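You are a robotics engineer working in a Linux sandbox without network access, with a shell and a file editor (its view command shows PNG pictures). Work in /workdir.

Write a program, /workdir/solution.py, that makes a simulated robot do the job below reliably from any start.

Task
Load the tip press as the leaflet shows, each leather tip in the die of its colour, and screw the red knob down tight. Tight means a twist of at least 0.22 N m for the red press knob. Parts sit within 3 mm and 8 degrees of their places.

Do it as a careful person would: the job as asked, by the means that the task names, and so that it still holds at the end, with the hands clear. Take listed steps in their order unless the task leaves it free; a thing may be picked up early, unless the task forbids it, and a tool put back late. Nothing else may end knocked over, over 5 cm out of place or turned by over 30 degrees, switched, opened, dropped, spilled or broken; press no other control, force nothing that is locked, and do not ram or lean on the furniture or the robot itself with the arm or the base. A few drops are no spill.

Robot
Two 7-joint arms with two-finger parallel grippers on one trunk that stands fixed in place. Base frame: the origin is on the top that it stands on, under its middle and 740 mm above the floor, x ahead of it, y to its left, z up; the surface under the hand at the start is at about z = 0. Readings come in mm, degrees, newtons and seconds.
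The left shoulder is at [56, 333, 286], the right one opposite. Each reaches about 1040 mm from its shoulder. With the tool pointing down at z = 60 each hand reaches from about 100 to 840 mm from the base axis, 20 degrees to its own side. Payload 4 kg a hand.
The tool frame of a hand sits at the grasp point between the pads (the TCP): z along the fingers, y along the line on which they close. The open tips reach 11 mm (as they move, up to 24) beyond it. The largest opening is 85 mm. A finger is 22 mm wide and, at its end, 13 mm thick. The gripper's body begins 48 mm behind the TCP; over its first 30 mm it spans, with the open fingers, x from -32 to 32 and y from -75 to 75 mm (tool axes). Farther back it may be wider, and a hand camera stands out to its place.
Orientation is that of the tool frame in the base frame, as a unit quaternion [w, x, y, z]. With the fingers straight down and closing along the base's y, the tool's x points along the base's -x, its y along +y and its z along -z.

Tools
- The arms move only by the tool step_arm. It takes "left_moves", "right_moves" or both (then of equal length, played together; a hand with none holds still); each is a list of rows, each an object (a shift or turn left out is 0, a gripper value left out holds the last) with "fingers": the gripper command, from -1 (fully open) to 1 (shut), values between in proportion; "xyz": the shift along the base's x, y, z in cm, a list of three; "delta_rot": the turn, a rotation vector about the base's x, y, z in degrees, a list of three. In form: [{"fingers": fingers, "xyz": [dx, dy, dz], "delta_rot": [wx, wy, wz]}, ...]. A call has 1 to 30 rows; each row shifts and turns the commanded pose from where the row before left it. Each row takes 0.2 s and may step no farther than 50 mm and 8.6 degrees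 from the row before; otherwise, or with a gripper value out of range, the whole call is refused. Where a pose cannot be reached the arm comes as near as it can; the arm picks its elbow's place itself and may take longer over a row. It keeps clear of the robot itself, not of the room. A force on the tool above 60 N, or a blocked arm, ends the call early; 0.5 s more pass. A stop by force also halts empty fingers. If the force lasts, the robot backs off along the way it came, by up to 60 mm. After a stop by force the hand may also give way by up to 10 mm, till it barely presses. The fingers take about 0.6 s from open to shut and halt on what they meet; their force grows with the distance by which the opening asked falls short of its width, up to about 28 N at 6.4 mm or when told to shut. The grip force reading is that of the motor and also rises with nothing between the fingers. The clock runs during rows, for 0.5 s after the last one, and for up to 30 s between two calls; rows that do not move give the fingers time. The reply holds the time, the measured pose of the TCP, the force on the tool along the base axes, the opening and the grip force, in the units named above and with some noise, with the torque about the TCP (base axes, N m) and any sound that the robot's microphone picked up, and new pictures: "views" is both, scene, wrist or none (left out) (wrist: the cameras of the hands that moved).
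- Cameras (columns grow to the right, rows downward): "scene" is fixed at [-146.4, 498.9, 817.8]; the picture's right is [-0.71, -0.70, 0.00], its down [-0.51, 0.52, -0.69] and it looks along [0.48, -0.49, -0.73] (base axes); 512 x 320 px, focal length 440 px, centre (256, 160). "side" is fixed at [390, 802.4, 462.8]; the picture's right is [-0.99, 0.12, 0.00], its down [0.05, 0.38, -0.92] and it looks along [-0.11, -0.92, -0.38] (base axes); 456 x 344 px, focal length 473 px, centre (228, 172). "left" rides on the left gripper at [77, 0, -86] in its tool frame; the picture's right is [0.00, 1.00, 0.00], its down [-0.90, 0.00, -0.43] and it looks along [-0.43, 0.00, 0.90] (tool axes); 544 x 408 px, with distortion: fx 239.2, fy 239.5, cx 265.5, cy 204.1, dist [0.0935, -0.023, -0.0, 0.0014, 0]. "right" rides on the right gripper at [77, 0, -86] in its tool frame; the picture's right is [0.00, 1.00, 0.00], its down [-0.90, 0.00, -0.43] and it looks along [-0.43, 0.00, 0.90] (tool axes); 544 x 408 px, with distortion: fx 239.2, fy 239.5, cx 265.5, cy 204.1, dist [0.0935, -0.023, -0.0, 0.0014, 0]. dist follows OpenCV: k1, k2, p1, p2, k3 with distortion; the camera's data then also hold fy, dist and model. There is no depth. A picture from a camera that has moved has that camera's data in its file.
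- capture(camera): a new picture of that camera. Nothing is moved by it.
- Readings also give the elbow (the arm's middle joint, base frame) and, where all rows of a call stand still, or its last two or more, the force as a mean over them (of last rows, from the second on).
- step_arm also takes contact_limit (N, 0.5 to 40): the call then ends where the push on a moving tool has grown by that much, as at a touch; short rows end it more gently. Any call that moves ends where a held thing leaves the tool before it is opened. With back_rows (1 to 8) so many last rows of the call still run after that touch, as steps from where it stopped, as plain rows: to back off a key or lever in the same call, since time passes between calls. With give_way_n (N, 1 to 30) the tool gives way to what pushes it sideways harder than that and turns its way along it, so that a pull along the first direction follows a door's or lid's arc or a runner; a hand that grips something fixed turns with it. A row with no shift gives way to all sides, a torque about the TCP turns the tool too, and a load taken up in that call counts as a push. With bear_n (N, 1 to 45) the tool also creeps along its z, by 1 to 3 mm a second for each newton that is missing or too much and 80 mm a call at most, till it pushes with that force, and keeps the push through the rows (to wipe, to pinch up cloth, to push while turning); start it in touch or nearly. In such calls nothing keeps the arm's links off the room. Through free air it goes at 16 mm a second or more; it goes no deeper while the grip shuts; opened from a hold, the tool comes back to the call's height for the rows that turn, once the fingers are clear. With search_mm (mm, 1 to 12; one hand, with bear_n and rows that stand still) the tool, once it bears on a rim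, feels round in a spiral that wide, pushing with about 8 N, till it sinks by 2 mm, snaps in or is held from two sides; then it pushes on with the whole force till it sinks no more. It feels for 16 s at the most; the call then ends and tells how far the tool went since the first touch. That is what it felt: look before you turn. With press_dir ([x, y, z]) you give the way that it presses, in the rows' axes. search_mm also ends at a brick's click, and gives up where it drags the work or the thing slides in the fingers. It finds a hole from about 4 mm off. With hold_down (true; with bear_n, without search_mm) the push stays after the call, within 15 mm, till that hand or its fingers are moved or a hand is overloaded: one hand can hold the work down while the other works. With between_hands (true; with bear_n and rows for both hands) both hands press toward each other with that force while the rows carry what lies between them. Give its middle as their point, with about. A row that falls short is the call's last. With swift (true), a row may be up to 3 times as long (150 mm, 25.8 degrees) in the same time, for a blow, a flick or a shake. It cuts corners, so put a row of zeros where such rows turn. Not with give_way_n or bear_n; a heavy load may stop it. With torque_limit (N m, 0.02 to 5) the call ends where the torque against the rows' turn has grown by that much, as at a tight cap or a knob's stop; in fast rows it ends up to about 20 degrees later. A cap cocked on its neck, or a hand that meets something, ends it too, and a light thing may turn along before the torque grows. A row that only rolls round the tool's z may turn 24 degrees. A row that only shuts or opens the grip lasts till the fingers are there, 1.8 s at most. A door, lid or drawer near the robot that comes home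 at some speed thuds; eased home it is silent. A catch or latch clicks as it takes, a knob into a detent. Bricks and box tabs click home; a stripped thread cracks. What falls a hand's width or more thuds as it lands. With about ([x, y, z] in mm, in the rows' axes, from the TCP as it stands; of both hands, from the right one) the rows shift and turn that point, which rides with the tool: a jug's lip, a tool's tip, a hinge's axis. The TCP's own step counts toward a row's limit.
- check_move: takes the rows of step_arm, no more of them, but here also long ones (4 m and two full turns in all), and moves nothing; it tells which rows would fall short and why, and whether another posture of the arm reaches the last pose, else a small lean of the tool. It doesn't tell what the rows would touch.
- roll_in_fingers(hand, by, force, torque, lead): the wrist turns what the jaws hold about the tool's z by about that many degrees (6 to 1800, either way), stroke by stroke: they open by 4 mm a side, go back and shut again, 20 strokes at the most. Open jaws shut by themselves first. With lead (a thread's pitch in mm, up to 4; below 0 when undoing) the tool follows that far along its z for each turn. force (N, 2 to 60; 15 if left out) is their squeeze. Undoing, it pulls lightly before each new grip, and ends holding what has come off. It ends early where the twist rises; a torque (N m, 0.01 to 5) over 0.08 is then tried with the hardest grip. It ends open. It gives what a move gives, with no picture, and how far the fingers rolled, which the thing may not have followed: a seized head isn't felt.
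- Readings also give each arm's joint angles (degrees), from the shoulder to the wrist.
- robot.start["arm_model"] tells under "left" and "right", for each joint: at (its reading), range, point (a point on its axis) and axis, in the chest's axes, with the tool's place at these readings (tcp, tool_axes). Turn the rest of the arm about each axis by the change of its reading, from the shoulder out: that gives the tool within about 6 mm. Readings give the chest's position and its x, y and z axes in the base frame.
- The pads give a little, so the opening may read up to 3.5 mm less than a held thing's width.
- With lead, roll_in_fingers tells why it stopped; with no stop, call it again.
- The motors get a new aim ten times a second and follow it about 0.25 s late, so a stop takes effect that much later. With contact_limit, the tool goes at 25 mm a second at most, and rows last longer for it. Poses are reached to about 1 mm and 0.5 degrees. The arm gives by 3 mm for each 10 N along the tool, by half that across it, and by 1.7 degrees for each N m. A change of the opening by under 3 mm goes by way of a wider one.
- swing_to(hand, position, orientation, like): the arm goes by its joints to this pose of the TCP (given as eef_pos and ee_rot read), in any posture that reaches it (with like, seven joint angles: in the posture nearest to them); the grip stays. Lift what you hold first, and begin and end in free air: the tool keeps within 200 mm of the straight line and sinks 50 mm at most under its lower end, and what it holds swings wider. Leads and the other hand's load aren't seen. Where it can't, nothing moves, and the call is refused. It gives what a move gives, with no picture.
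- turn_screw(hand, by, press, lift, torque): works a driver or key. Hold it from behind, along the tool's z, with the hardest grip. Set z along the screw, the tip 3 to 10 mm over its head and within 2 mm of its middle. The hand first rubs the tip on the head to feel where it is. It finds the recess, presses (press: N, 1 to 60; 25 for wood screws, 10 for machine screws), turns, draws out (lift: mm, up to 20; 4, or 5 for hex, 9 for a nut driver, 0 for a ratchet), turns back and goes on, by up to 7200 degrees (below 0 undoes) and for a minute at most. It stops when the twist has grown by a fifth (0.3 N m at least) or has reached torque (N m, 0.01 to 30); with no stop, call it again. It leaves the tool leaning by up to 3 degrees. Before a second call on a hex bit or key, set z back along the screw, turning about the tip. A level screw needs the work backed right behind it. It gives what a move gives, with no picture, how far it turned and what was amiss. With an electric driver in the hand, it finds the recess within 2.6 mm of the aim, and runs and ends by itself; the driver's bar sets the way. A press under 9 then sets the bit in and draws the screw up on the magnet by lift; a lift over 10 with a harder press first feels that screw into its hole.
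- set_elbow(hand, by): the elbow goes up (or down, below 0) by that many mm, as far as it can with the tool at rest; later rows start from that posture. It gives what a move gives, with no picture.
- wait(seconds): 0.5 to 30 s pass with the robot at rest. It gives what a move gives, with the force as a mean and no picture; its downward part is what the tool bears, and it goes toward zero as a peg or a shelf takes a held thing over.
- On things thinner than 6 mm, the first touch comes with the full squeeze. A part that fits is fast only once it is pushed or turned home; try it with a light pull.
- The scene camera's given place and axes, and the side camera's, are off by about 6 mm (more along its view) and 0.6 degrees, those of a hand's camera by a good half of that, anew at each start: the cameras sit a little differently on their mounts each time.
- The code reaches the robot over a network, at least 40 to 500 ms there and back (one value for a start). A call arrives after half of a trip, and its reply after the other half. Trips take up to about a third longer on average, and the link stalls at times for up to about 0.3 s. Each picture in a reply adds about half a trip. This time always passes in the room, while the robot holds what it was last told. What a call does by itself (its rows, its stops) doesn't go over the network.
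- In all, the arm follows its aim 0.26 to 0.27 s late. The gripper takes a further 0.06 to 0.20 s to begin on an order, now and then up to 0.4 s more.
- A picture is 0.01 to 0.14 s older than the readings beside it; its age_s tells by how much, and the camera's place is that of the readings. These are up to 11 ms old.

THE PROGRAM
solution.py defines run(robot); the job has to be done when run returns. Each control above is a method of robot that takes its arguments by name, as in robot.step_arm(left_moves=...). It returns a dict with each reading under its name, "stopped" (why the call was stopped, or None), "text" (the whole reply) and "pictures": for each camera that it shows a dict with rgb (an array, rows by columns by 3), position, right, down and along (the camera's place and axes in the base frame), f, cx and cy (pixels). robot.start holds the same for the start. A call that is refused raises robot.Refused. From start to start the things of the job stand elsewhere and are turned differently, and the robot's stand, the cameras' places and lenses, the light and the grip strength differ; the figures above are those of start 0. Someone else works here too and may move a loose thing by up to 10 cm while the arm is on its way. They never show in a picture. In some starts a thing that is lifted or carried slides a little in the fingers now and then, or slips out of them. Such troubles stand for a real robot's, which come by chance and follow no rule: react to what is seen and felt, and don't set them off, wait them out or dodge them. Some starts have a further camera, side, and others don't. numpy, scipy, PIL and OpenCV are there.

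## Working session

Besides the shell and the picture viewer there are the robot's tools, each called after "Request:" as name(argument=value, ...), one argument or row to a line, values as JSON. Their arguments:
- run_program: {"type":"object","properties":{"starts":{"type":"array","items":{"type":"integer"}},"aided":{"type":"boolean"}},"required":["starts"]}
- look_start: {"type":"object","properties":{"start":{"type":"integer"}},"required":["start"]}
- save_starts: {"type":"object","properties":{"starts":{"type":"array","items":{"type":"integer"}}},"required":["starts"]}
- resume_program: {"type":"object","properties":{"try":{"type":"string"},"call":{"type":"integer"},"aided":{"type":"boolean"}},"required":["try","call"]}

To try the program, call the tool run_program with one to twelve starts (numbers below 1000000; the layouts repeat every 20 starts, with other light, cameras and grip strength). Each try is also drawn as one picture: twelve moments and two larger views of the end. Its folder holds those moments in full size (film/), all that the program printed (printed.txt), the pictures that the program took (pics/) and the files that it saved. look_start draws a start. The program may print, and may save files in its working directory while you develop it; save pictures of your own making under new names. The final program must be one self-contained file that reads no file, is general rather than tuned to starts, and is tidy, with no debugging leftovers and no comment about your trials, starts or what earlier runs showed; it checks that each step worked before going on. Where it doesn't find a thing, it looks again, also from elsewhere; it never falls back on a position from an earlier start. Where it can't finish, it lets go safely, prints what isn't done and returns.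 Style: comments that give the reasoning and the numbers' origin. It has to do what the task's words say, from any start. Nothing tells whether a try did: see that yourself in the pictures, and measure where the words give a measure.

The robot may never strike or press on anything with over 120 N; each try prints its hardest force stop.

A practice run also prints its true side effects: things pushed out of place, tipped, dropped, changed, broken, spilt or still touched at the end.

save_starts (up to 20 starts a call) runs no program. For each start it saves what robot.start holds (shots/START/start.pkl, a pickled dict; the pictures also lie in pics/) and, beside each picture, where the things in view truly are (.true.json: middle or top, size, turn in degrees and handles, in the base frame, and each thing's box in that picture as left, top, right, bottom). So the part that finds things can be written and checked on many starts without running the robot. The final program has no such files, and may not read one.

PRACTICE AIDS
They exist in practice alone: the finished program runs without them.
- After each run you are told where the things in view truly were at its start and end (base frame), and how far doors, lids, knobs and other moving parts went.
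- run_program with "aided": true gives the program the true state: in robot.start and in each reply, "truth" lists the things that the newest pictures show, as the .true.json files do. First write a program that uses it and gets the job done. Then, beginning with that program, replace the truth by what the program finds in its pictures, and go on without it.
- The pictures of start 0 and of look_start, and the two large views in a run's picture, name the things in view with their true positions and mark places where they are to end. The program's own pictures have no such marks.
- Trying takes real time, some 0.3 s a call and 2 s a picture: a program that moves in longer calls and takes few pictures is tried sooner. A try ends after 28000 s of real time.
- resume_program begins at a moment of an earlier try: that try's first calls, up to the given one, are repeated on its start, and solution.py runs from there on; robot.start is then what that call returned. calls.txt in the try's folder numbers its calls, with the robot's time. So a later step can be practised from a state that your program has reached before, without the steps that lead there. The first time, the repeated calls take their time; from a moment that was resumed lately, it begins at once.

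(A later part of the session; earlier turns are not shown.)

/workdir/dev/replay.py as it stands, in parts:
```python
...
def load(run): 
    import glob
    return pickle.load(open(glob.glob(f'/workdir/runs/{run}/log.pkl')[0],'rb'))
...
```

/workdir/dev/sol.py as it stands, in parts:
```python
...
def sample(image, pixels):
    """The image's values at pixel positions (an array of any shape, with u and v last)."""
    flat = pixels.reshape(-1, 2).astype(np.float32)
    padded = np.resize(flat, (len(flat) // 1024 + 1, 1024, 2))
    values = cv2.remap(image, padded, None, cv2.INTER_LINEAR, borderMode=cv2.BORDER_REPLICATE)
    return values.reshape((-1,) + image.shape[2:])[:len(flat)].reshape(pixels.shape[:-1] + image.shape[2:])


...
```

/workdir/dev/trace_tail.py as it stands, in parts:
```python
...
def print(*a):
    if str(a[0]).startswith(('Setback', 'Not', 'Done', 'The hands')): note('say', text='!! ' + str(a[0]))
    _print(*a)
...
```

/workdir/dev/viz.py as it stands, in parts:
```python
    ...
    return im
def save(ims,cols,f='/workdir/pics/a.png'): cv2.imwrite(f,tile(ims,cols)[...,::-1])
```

Request:
run_program(
  starts=[260,262,265,266,267,270,271,272,274,276,278,279],
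)

```text
start 260: the program ran to its end; ended at 1435 s after 609 calls; force stops 0; side effects: none; picture: runs/038_start260/film.png
truly, at the start (base frame, mm): tip press base middle [308.0, -32.0, 52.0], turned -93.0 degrees; blue leather tip middle [385.0, -78.0, 13.0], turned 60.0 degrees; brass plunger middle [406.0, 209.0, 14.0], turned 76.0 degrees; brown leather tip middle [256.0, 237.0, 4.0], turned 10.0 degrees; brass plunger middle [313.0, 223.0, 14.0], turned 146.0 degrees; black leather tip middle [222.0, -3.0, 13.0], turned 27.0 degrees; brass plunger middle [149.0, 96.0, 14.0], turned 22.0 degrees; pressure plate middle [338.0, -271.0, 15.0], turned 108.0 degrees; red press knob middle [245.0, -203.0, 20.0], turned -36.0 degrees; tip press leaflet middle [582.0, 73.0, 133.0], turned -90.0 degrees; tip press board middle [313.0, -33.0, 5.0], turned -93.0 degrees
truly, at the end (base frame, mm): tip press base middle [308.0, -32.0, 52.0], turned -93.0 degrees; brass plunger middle [337.0, -33.0, 47.0], turned 150.0 degrees; brass plunger middle [296.0, -7.0, 47.0], turned 129.0 degrees; brass plunger middle [293.0, -55.0, 47.0], turned -28.0 degrees; pressure plate middle [308.0, -32.0, 71.0], turned -153.0 degrees; red press knob middle [308.0, -32.0, 91.0], turned -59.0 degrees
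Setback: the right hand did not get to [337. -33. 122.]: stopped in row 8 (right hand): the held thing left the tool; the commanded pose is now the measured one.
Done: the press is loaded and its knob is tight.

start 262: the program ran to its end; ended at 1583 s after 707 calls; force stops 0; side effects: none; picture: runs/038_start262/film.png
truly, at the start (base frame, mm): tip press base middle [278.0, -63.0, 52.0], turned 97.0 degrees; blue leather tip middle [296.0, -258.0, 13.0], turned -164.0 degrees; brass plunger middle [473.0, -159.0, 9.0], turned 14.0 degrees; brown leather tip middle [256.0, 175.0, 4.0], turned -111.0 degrees; brass plunger middle [384.0, 159.0, 14.0], turned -138.0 degrees; black leather tip middle [312.0, 202.0, 4.0], turned -101.0 degrees; brass plunger middle [320.0, 163.0, 14.0], turned -137.0 degrees; pressure plate middle [222.0, -280.0, 17.0], turned 98.0 degrees; red press knob middle [136.0, 2.0, 11.0], turned -166.0 degrees; tip press leaflet middle [596.0, -123.0, 133.0], turned -97.0 degrees; tip press board middle [313.0, -70.0, 5.0], turned -93.0 degrees
truly, at the end (base frame, mm): tip press base middle [277.0, -63.0, 52.0], turned 97.0 degrees; blue leather tip middle [294.0, -85.0, 29.0], turned 84.0 degrees; brass plunger middle [287.0, -37.0, 47.0], turned -11.0 degrees; brass plunger middle [249.0, -67.0, 47.0], turned -71.0 degrees; brass plunger middle [293.0, -85.0, 47.0], turned -180.0 degrees; pressure plate middle [276.0, -63.0, 71.0], turned 28.0 degrees; red press knob middle [277.0, -63.0, 91.0], turned -173.0 degrees
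Setback: the left hand was stopped: stopped in row 9 (left hand): the held thing left the tool; the commanded pose is now the measured one.
Setback: the left hand did not get to [249. -66. 123.]: stopped in row 9 (left hand): the held thing left the tool; the commanded pose is now the measured one.
Setback: the right hand did not get to [282. -59. 173.]: stopped in row 13 (right hand): the held thing left the tool; the commanded pose is now the measured one.
Done: the press is loaded and its knob is tight.

start 265: the program ran to its end; ended at 3881 s after 1855 calls; force stops 0; side effects: none; picture: runs/038_start265/film.png
truly, at the start (base frame, mm): tip press base middle [178.0, 190.0, 47.0], turned -87.0 degrees; blue leather tip middle [276.0, 178.0, 4.0], turned -100.0 degrees; brass plunger middle [213.0, 2.0, 23.0], turned -79.0 degrees; brown leather tip middle [194.0, -163.0, 13.0], turned -66.0 degrees; brass plunger middle [54.0, -89.0, 14.0], turned 169.0 degrees; black leather tip middle [299.0, 114.0, 13.0], turned -22.0 degrees; brass plunger middle [209.0, -112.0, 23.0], turned -79.0 degrees; pressure plate middle [81.0, -224.0, 10.0], turned -103.0 degrees; red press knob middle [75.0, 99.0, 11.0], turned 122.0 degrees; tip press leaflet middle [469.0, -33.0, 133.0], turned -92.0 degrees; tip press board middle [230.0, -73.0, 5.0], turned -93.0 degrees
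truly, at the end (base frame, mm): tip press base middle [178.0, 195.0, 47.0], turned -88.0 degrees; brass plunger middle [211.0, -31.0, 23.0], turned 110.0 degrees; brass plunger middle [273.0, 44.0, 18.0], turned -169.0 degrees; brass plunger middle [240.0, -120.0, 23.0], turned 141.0 degrees; pressure plate middle [81.0, -224.0, 10.0], turned -103.0 degrees; red press knob middle [75.0, 99.0, 11.0], turned 122.0 degrees
Setback: the brown tip has left the fingers.
Setback: the right hand was stopped: stopped in row 4 (right hand): the held thing left the tool; the commanded pose is now the measured one.
Setback: the brown tip has fallen into its seat.
Setback: the plunger does not go in.
Setback: the plunger does not go in.
Setback: the right hand was stopped: stopped in row 6 (right hand): the held thing left the tool; the commanded pose is now the measured one.
Setback: the plunger does not go in.
Setback: the plunger does not go in.
Setback: the right hand did not get to [241. -90.  94.]: stopped in row 22 (right hand): the held thing left the tool; the commanded pose is now the measured one.
Setback: the plunger does not go in.
Setback: the plunger does not go in.
Setback: the plunger does not go in.
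Setback: the plunger does not go in.
Setback: the plunger does not go in.
Setback: the plunger has left the fingers.
Setback: the left hand was stopped: stopped in row 6 (left hand): the held thing left the tool; the commanded pose is now the measured one.
Setback: the plunger has left the fingers.
Not done: plunger, plunger, plunger, plate, knob still to be put in, and the knob is not tight.

start 266: the program ran to its end; ended at 1497 s after 566 calls; force stops 0; side effects: none; picture: runs/038_start266/film.png
truly, at the start (base frame, mm): tip press base middle [263.0, 40.0, 52.0], turned -90.0 degrees; blue leather tip middle [346.0, 89.0, 13.0], turned 12.0 degrees; brass plunger middle [259.0, 303.0, 14.0], turned -149.0 degrees; brown leather tip middle [314.0, 250.0, 7.0], turned 3.0 degrees; brass plunger middle [105.0, 249.0, 9.0], turned -158.0 degrees; black leather tip middle [123.0, -26.0, 4.0], turned 41.0 degrees; brass plunger middle [76.0, 155.0, 14.0], turned 91.0 degrees; pressure plate middle [174.0, -204.0, 10.0], turned 86.0 degrees; red press knob middle [234.0, 156.0, 20.0], turned -151.0 degrees; tip press leaflet middle [488.0, 29.0, 133.0], turned -88.0 degrees; tip press board middle [268.0, 40.0, 5.0], turned -90.0 degrees
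truly, at the end (base frame, mm): tip press base middle [263.0, 41.0, 52.0], turned -90.0 degrees; blue leather tip middle [249.0, 65.0, 29.0], turned 0.0 degrees; brass plunger middle [249.0, 65.0, 47.0], turned -59.0 degrees; brass plunger middle [250.0, 16.0, 47.0], turned -63.0 degrees; black leather tip middle [249.0, 16.0, 29.0], turned -83.0 degrees; brass plunger middle [291.0, 41.0, 47.0], turned 2.0 degrees; pressure plate middle [263.0, 41.0, 71.0], turned 89.0 degrees; red press knob middle [263.0, 41.0, 91.0], turned 162.0 degrees
Done: the press is loaded and its knob is tight.

start 267: the program ran to its end; ended at 1219 s after 516 calls; force stops 0; side effects: none; picture: runs/038_start267/film.png
truly, at the start (base frame, mm): tip press base middle [184.0, 67.0, 52.0], turned -125.0 degrees; blue leather tip middle [294.0, 137.0, 13.0], turned -32.0 degrees; brass plunger middle [278.0, 330.0, 14.0], turned 26.0 degrees; brown leather tip middle [249.0, 370.0, 4.0], turned -16.0 degrees; brass plunger middle [7.0, 101.0, 14.0], turned -154.0 degrees; black leather tip middle [299.0, 66.0, 13.0], turned 118.0 degrees; brass plunger middle [156.0, 194.0, 23.0], turned 13.0 degrees; pressure plate middle [279.0, -101.0, 19.0], turned -43.0 degrees; red press knob middle [129.0, -130.0, 11.0], turned -42.0 degrees; tip press leaflet middle [487.0, 39.0, 133.0], turned -92.0 degrees; tip press board middle [218.0, 90.0, 5.0], turned -90.0 degrees
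truly, at the end (base frame, mm): tip press base middle [184.0, 67.0, 52.0], turned -125.0 degrees; brass plunger middle [207.0, 51.0, 47.0], turned -9.0 degrees; brown leather tip middle [207.0, 51.0, 29.0], turned -66.0 degrees; brass plunger middle [158.0, 55.0, 47.0], turned -54.0 degrees; brass plunger middle [186.0, 95.0, 47.0], turned -52.0 degrees; pressure plate middle [183.0, 66.0, 71.0], turned -36.0 degrees; red press knob middle [184.0, 67.0, 91.0], turned -51.0 degrees
Done: the press is loaded and its knob is tight.

start 270: the program ran to its end; ended at 1173 s after 539 calls; force stops 0; side effects: none; picture: runs/038_start270/film.png
truly, at the start (base frame, mm): tip press base middle [264.0, -97.0, 50.0], turned 0.0 degrees; blue leather tip middle [273.0, 95.0, 13.0], turned 143.0 degrees; brass plunger middle [301.0, 177.0, 14.0], turned -91.0 degrees; brown leather tip middle [437.0, -87.0, 4.0], turned -73.0 degrees; brass plunger middle [163.0, -111.0, 14.0], turned 101.0 degrees; black leather tip middle [249.0, 214.0, 4.0], turned -20.0 degrees; brass plunger middle [200.0, 82.0, 9.0], turned -124.0 degrees; pressure plate middle [339.0, -283.0, 16.0], turned 83.0 degrees; red press knob middle [426.0, -177.0, 14.0], turned 89.0 degrees; tip press leaflet middle [585.0, 32.0, 133.0], turned -97.0 degrees; tip press board middle [318.0, -60.0, 5.0], turned -90.0 degrees
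truly, at the end (base frame, mm): tip press base middle [262.0, -97.0, 50.0], turned 0.0 degrees; brass plunger middle [262.0, -69.0, 46.0], turned -151.0 degrees; brass plunger middle [286.0, -111.0, 46.0], turned 86.0 degrees; brass plunger middle [238.0, -110.0, 45.0], turned 116.0 degrees; pressure plate middle [261.0, -97.0, 70.0], turned 126.0 degrees; red press knob middle [261.0, -97.0, 90.0], turned 105.0 degrees
Done: the press is loaded and its knob is tight.

start 271: the program ran to its end; ended at 1373 s after 567 calls; force stops 0; side effects: none; picture: runs/038_start271/film.png
truly, at the start (base frame, mm): tip press base middle [294.0, 89.0, 52.0], turned 18.0 degrees; blue leather tip middle [169.0, 257.0, 4.0], turned 119.0 degrees; brass plunger middle [77.0, 100.0, 14.0], turned -47.0 degrees; brown leather tip middle [433.0, 161.0, 4.0], turned 81.0 degrees; brass plunger middle [159.0, -31.0, 14.0], turned -18.0 degrees; black leather tip middle [329.0, 200.0, 13.0], turned -16.0 degrees; brass plunger middle [452.0, 35.0, 14.0], turned -31.0 degrees; pressure plate middle [271.0, -130.0, 19.0], turned 75.0 degrees; red press knob middle [153.0, 138.0, 11.0], turned 66.0 degrees; tip press leaflet middle [569.0, 76.0, 133.0], turned -96.0 degrees; tip press board middle [318.0, 40.0, 5.0], turned -90.0 degrees
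truly, at the end (base frame, mm): tip press base middle [295.0, 89.0, 52.0], turned 18.0 degrees; brass plunger middle [276.0, 69.0, 47.0], turned 75.0 degrees; brass plunger middle [286.0, 115.0, 47.0], turned 29.0 degrees; brass plunger middle [322.0, 83.0, 47.0], turned -27.0 degrees; pressure plate middle [295.0, 89.0, 71.0], turned 122.0 degrees; red press knob middle [295.0, 89.0, 91.0], turned -3.0 degrees
Done: the press is loaded and its knob is tight.

start 272: the program ran to its end; ended at 1774 s after 679 calls; force stops 0; side effects: none; picture: runs/038_start272/film.png
truly, at the start (base frame, mm): tip press base middle [223.0, -27.0, 49.0], turned -149.0 degrees; blue leather tip middle [413.0, 198.0, 4.0], turned 23.0 degrees; brass plunger middle [397.0, 17.0, 23.0], turned 167.0 degrees; brown leather tip middle [155.0, -173.0, 4.0], turned 148.0 degrees; brass plunger middle [385.0, 111.0, 23.0], turned -51.0 degrees; black leather tip middle [260.0, 248.0, 4.0], turned -72.0 degrees; brass plunger middle [415.0, -36.0, 23.0], turned 2.0 degrees; pressure plate middle [394.0, -211.0, 19.0], turned 180.0 degrees; red press knob middle [305.0, 101.0, 20.0], turned -92.0 degrees; tip press leaflet middle [573.0, 70.0, 133.0], turned -95.0 degrees; tip press board middle [329.0, -19.0, 5.0], turned -90.0 degrees
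truly, at the end (base frame, mm): tip press base middle [221.0, -28.0, 49.0], turned -150.0 degrees; blue leather tip middle [236.0, -4.0, 28.0], turned -7.0 degrees; brass plunger middle [235.0, -4.0, 45.0], turned 106.0 degrees; brown leather tip middle [237.0, -53.0, 27.0], turned -93.0 degrees; brass plunger middle [235.0, -52.0, 45.0], turned 53.0 degrees; black leather tip middle [194.0, -28.0, 24.0], turned -79.0 degrees; brass plunger middle [193.0, -28.0, 42.0], turned 39.0 degrees; pressure plate middle [219.0, -28.0, 68.0], turned -137.0 degrees; red press knob middle [217.0, -28.0, 88.0], turned -155.0 degrees
Setback: the left hand did not get to [230.  -1. 120.]: stopped in row 12 (left hand): the held thing left the tool; the commanded pose is now the measured one.
Done: the press is loaded and its knob is tight.

start 274: the program ran to its end; ended at 1258 s after 522 calls; force stops 0; side effects: none; picture: runs/038_start274/film.png
truly, at the start (base frame, mm): tip press base middle [300.0, -27.0, 52.0], turned 118.0 degrees; blue leather tip middle [142.0, 51.0, 4.0], turned -98.0 degrees; brass plunger middle [91.0, 113.0, 14.0], turned -26.0 degrees; brown leather tip middle [129.0, -69.0, 4.0], turned 58.0 degrees; brass plunger middle [200.0, 229.0, 14.0], turned 7.0 degrees; black leather tip middle [86.0, -45.0, 4.0], turned 37.0 degrees; brass plunger middle [260.0, 193.0, 9.0], turned 168.0 degrees; pressure plate middle [325.0, -213.0, 19.0], turned 28.0 degrees; red press knob middle [223.0, -201.0, 20.0], turned 80.0 degrees; tip press leaflet middle [500.0, -16.0, 133.0], turned -89.0 degrees; tip press board middle [279.0, -31.0, 5.0], turned -91.0 degrees
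truly, at the end (base frame, mm): tip press base middle [300.0, -26.0, 52.0], turned 118.0 degrees; brass plunger middle [324.0, -41.0, 47.0], turned -148.0 degrees; brown leather tip middle [276.0, -40.0, 29.0], turned -18.0 degrees; brass plunger middle [275.0, -40.0, 47.0], turned 35.0 degrees; black leather tip middle [302.0, 1.0, 29.0], turned 152.0 degrees; brass plunger middle [301.0, 2.0, 47.0], turned -148.0 degrees; pressure plate middle [300.0, -27.0, 71.0], turned 87.0 degrees; red press knob middle [300.0, -26.0, 91.0], turned 67.0 degrees
Done: the press is loaded and its knob is tight.

start 276: the program ran to its end; ended at 1230 s after 549 calls; force stops 0; side effects: none; picture: runs/038_start276/film.png
truly, at the start (base frame, mm): tip press base middle [199.0, 49.0, 48.0], turned 71.0 degrees; blue leather tip middle [229.0, -81.0, 13.0], turned 71.0 degrees; brass plunger middle [338.0, 40.0, 23.0], turned -97.0 degrees; brown leather tip middle [320.0, 363.0, 4.0], turned -48.0 degrees; brass plunger middle [215.0, 267.0, 14.0], turned 148.0 degrees; black leather tip middle [314.0, -37.0, 13.0], turned 26.0 degrees; brass plunger middle [369.0, 119.0, 23.0], turned 66.0 degrees; pressure plate middle [109.0, -119.0, 10.0], turned -127.0 degrees; red press knob middle [88.0, 98.0, 11.0], turned -126.0 degrees; tip press board middle [321.0, 30.0, 5.0], turned -93.0 degrees; tip press leaflet middle [590.0, 37.0, 133.0], turned -87.0 degrees
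truly, at the end (base frame, mm): tip press base middle [198.0, 50.0, 48.0], turned 71.0 degrees; blue leather tip middle [206.0, 23.0, 27.0], turned 54.0 degrees; brass plunger middle [172.0, 60.0, 40.0], turned -150.0 degrees; brass plunger middle [220.0, 69.0, 45.0], turned 54.0 degrees; black leather tip middle [221.0, 68.0, 27.0], turned 18.0 degrees; brass plunger middle [204.0, 23.0, 44.0], turned 108.0 degrees; pressure plate middle [196.0, 51.0, 67.0], turned -158.0 degrees; red press knob middle [194.0, 51.0, 87.0], turned -174.0 degrees
Setback: the left hand was stopped: stopped in row 6 (left hand): the held thing left the tool; the commanded pose is now the measured one.
Done: the press is loaded and its knob is tight.

start 278: the program ran to its end; ended at 1326 s after 537 calls; force stops 0; side effects: none; picture: runs/038_start278/film.png
truly, at the start (base frame, mm): tip press base middle [352.0, 36.0, 52.0], turned -42.0 degrees; blue leather tip middle [118.0, 52.0, 4.0], turned 133.0 degrees; brass plunger middle [118.0, 139.0, 14.0], turned 88.0 degrees; brown leather tip middle [257.0, 339.0, 4.0], turned 174.0 degrees; brass plunger middle [432.0, 193.0, 14.0], turned 95.0 degrees; black leather tip middle [197.0, 125.0, 4.0], turned 82.0 degrees; brass plunger middle [79.0, 229.0, 14.0], turned 98.0 degrees; pressure plate middle [384.0, -129.0, 16.0], turned -61.0 degrees; red press knob middle [171.0, 46.0, 11.0], turned 56.0 degrees; tip press leaflet middle [566.0, 65.0, 133.0], turned -87.0 degrees; tip press board middle [318.0, 90.0, 5.0], turned -90.0 degrees
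truly, at the end (base frame, mm): tip press base middle [352.0, 36.0, 52.0], turned -42.0 degrees; blue leather tip middle [325.0, 43.0, 29.0], turned -84.0 degrees; brass plunger middle [371.0, 57.0, 47.0], turned -14.0 degrees; brass plunger middle [361.0, 10.0, 47.0], turned 158.0 degrees; black leather tip middle [360.0, 10.0, 29.0], turned -152.0 degrees; brass plunger middle [325.0, 43.0, 47.0], turned -65.0 degrees; pressure plate middle [352.0, 37.0, 71.0], turned -41.0 degrees; red press knob middle [352.0, 36.0, 91.0], turned -19.0 degrees
Done: the press is loaded and its knob is tight.

start 279: the program ran to its end; ended at 1556 s after 626 calls; force stops 0; side effects: none; picture: runs/038_start279/film.png
truly, at the start (base frame, mm): tip press base middle [263.0, -10.0, 52.0], turned -90.0 degrees; blue leather tip middle [103.0, 12.0, 4.0], turned 24.0 degrees; brass plunger middle [185.0, 124.0, 23.0], turned 10.0 degrees; brown leather tip middle [88.0, 147.0, 4.0], turned 25.0 degrees; brass plunger middle [225.0, 180.0, 23.0], turned -177.0 degrees; black leather tip middle [278.0, 87.0, 13.0], turned -47.0 degrees; brass plunger middle [186.0, 215.0, 9.0], turned -14.0 degrees; pressure plate middle [322.0, -198.0, 19.0], turned 25.0 degrees; red press knob middle [92.0, -99.0, 11.0], turned -136.0 degrees; tip press leaflet middle [537.0, 11.0, 133.0], turned -79.0 degrees; tip press board middle [268.0, -10.0, 5.0], turned -90.0 degrees
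truly, at the end (base frame, mm): tip press base middle [263.0, -10.0, 52.0], turned -90.0 degrees; blue leather tip middle [249.0, 15.0, 29.0], turned -2.0 degrees; brass plunger middle [249.0, 15.0, 47.0], turned -5.0 degrees; brown leather tip middle [291.0, -9.0, 29.0], turned -95.0 degrees; brass plunger middle [291.0, -10.0, 47.0], turned 92.0 degrees; black leather tip middle [249.0, -34.0, 29.0], turned -85.0 degrees; brass plunger middle [250.0, -34.0, 47.0], turned 65.0 degrees; pressure plate middle [263.0, -9.0, 71.0], turned 61.0 degrees; red press knob middle [263.0, -10.0, 91.0], turned -134.0 degrees
Setback: the brown tip cannot be seated as it is held.
Setback: the right hand did not get to [108.  11.  75.]: it fell short.
Setback: the blue tip cannot be seated as it is held.
Done: the press is loaded and its knob is tight.
```

```bash
cd /workdir && ls runs/038_start265 runs/038_start265/pics | head -30; ls runs/038_start265/pics | wc -l; head -c 1500 runs/038_start265/calls.txt; echo; grep -n -i "left the" runs/038_start265/calls.txt | cut -c1-200
```

```text
runs/038_start265:
calls.txt
film
film.png
pics
printed.txt
solution.py

runs/038_start265/pics:
000_left.json
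000_left.png
000_right.json
000_right.png
000_scene.json
000_scene.png
000_side.json
000_side.png
013_left.json
013_left.png
016_left.json
016_left.png
021_left.json
021_left.png
025_left.json
025_left.png
034_right.json
034_right.png
039_right.json
039_right.png
045_right.json
350
1 1.3 s step_arm
2 3.0 s step_arm
3 6.5 s step_arm
4 12.1 s swing_to
5 15.7 s step_arm
6 18.4 s swing_to
7 18.8 s check_move
8 23.9 s step_arm
9 24.2 s capture
10 24.8 s check_move
11 29.0 s step_arm
12 29.4 s capture
13 29.9 s check_move
14 33.0 s step_arm
15 34.6 s set_elbow
16 34.9 s capture
17 35.5 s check_move
18 39.3 s step_arm
19 39.6 s capture
20 40.4 s check_move
21 45.8 s step_arm
22 47.8 s swing_to
23 48.1 s check_move
24 53.2 s step_arm
25 53.5 s capture
26 55.5 s swing_to
27 55.9 s check_move
28 60.1 s step_arm
29 60.4 s capture
30 62.4 s swing_to
31 62.8 s check_move
32 66.0 s step_arm
33 67.5 s set_elbow
34 67.8 s capture
35 69.8 s swing_to
36 70.2 s check_move
37 74.0 s step_arm
38 74.4 s capture
39 80.3 s swing_to
40 80.6 s check_move
41 87.3 s step_arm
42 87.6 s capture
43 89.8 s swing_to
44 90.2 s check_move
45 97.1 s step_arm
46 102.5 s step_arm
47 102.9 s capture
48 105.2 s swing_to
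49 105.6 s check_move
50 110.1 s step_arm
51 111.4 s set_elbow
52 111.8 s capture
53 114.2 s swing_to
54 114.8 s check_move
55 118.6 s step_arm
56 119.0 s capture
57 121.2 s swing_to
58 121.5 s check_move
59 125.2 s step_arm
60 125.5 s capture
61 126.5 s check_move
62 133.4 s step_arm
63 139.6 s step_arm
64 141.9 s swing_to
65 142.3 s check_move
66 149.1 s step_arm
67 149.4 s capture
68 150.3 s check_move
69 155.2 s step_arm
70 155.5 s capture
71 156.3 s check_move
72 162.0 s step_arm
73 162.3 s capture
74 163.2 s check_move
75 170.0 s step_arm
76 174.9 s step_arm
77 176.0 s s
```

View /workdir/runs/038_start265/film.png

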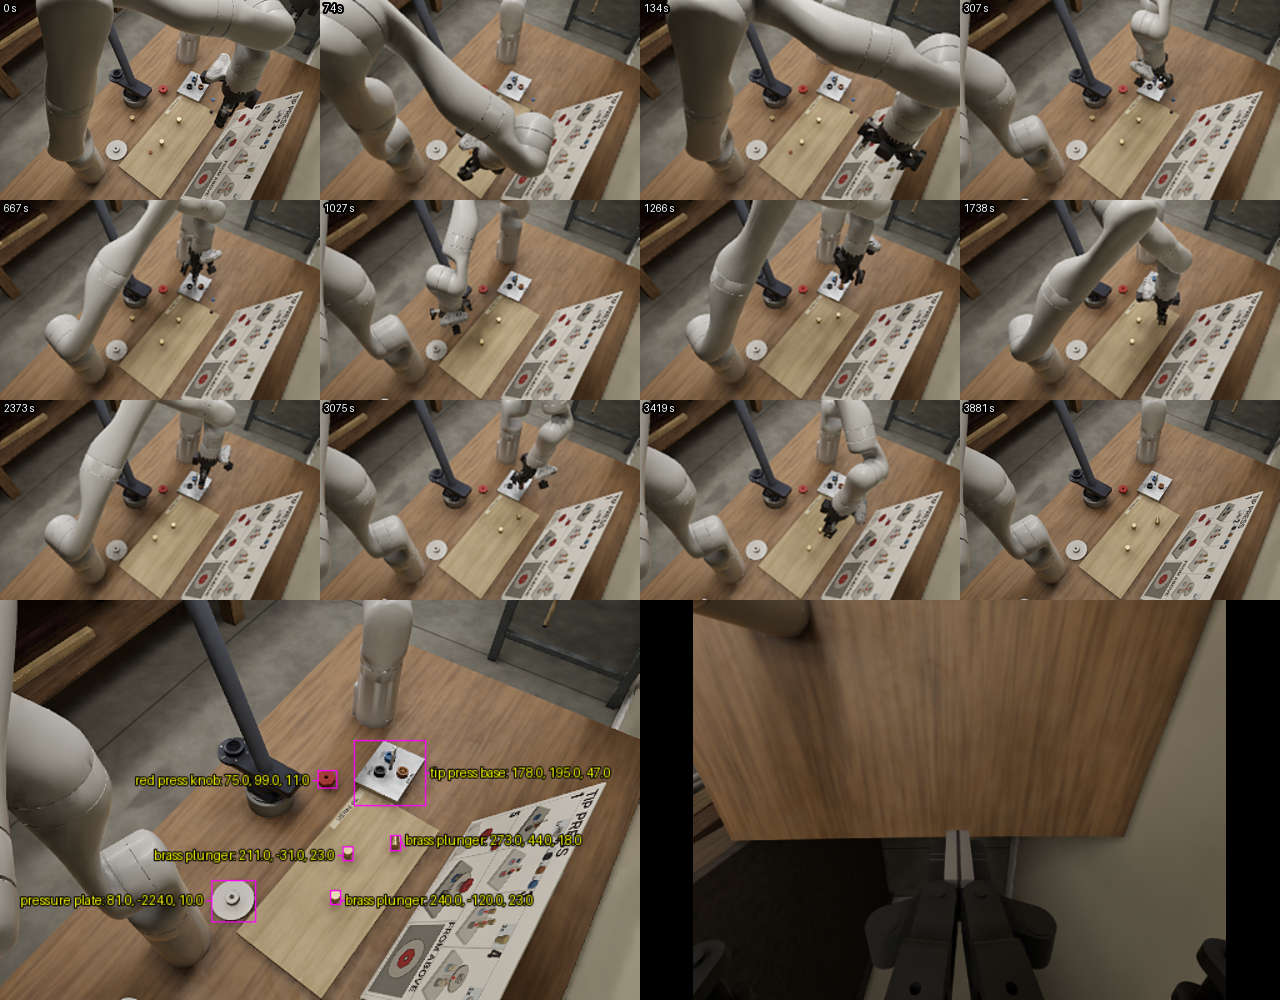

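```bash
cd /workdir && cat runs/038_start265/pics/013_left.json | head -c 700; echo; cat > dev/t49.py <<'E'
import sys,json,glob,cv2,numpy as np
run=sys.argv[1]; P=np.array([float(v) for v in sys.argv[2:5]]); half=float(sys.argv[5]); a,b=int(sys.argv[6]),int(sys.argv[7]); far=float(sys.argv[8]) if len(sys.argv)>8 else 260
T=[]
for f in sorted(glob.glob(f'/workdir/runs/{run}/pics/*_[lr]*.json'),key=lambda f:int(f.split('/')[-1].split('_')[0])):
    n=int(f.split('/')[-1].split('_')[0])
    if not a<=n<=b: continue
    c=json.load(open(f)); c=c.get('camera',c) if isinstance(c.get('camera'),dict) else c
    l=np.array([c['right'],c['down'],c['along']])@(P-c['position'])
    if l[2]<30 or np.linalg.norm(l)>far: continue
    x,y=l[:2]/l[2]; r=x*x+y*y; g=1+r*(c['dist'][0]+r*c['dist'][1]); u,v=x*g*c['f']+c['cx'],y*g*c['f']+c['cy']
    im=cv2.imread(f[:-5]+'.png')
    if not(5<u<im.shape[1]-5 and 5<v<im.shape[0]-5): continue
    h=half*c['f']/l[2]; s=200/(2*h)
    t=cv2.warpAffine(im,np.array([[s,0,100-s*u],[0,s,100-s*v]]),(200,200),flags=cv2.INTER_CUBIC)
    t=np.uint8(255*(t/255.)**0.7); cv2.putText(t,str(n),(2,14),0,0.5,(0,255,255),1); T.append(t)
print(len(T)); T=T[:42]; T+=[T[0]*0]*(-len(T)%7)
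cv2.imwrite('/workdir/pics/a.png',np.vstack([np.hstack(T[i:i+7]) for i in range(0,len(T),7)]))
E
python3 dev/t49.py 038_start265 206 191 24 28 100 900 230
```

```text
{"position": [282.0, 243.5, 316.2], "right": [-0.0852, 0.9964, 0.0002], "down": [0.8967, 0.0767, 0.436], "along": [0.4344, 0.0373, -0.9], "f": 239.2, "cx": 265.5, "cy": 204.1, "fy": 239.5, "dist": [0.0935, -0.023, -0.0, 0.0014, 0], "model": "radial", "age_s": 0.037}
29
```

View /workdir/pics/a.png

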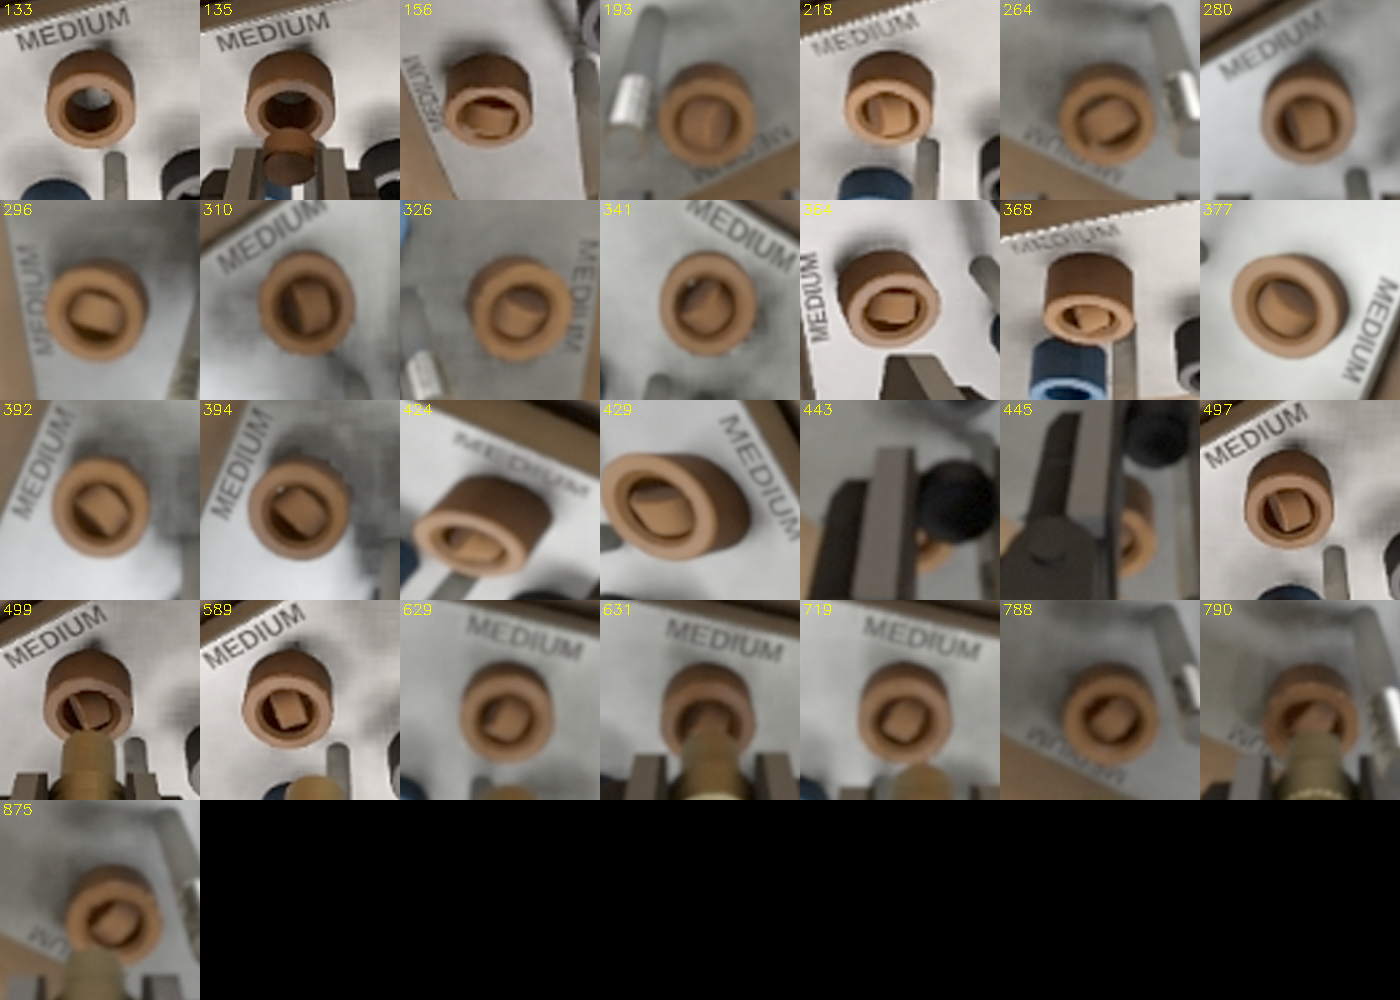

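```bash
cd /workdir && sed -n '128,158p;214,232p' runs/038_start265/calls.txt | tr '\n' ';'; echo; python3 dev/t49.py 038_start265 206 191 28 22 130 430 150; python3 - <<'E'
import cv2
a=cv2.imread('/workdir/pics/a.png'); cv2.imwrite('/workdir/pics/a.png',cv2.resize(a,None,fx=1.3,fy=1.3))
E
```

```text
128 312.8 s set_elbow;129 313.1 s capture;130 313.7 s check_move;131 318.0 s step_arm;132 320.1 s set_elbow;133 320.4 s capture;134 320.9 s check_move;135 324.0 s step_arm;136 324.3 s capture;137 324.9 s check_move;138 328.8 s step_arm;139 329.1 s capture;140 329.7 s check_move;141 335.1 s step_arm;142 335.5 s check_move;143 340.6 s step_arm;144 340.9 s capture;145 341.4 s check_move;146 345.7 s step_arm;147 346.0 s capture;148 346.6 s check_move;149 349.8 s step_arm;150 350.1 s capture;151 350.7 s check_move;152 354.5 s step_arm;153 354.9 s capture;154 386.7 s step_arm;155 387.1 s check_move;156 393.9 s step_arm;157 395.0 s step_arm;158 395.3 s capture;214 530.4 s step_arm;215 530.7 s capture;216 531.3 s check_move;217 535.1 s step_arm;218 535.5 s capture;219 567.5 s step_arm;220 567.9 s check_move;221 574.7 s step_arm;222 575.8 s step_arm;223 576.1 s capture;224 577.6 s step_arm;225 579.9 s step_arm;226 581.5 s step_arm;227 583.1 s step_arm;228 584.4 s step_arm;229 585.7 s step_arm;230 587.0 s step_arm;231 588.8 s step_arm;232 591.9 s step_arm;
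3
```

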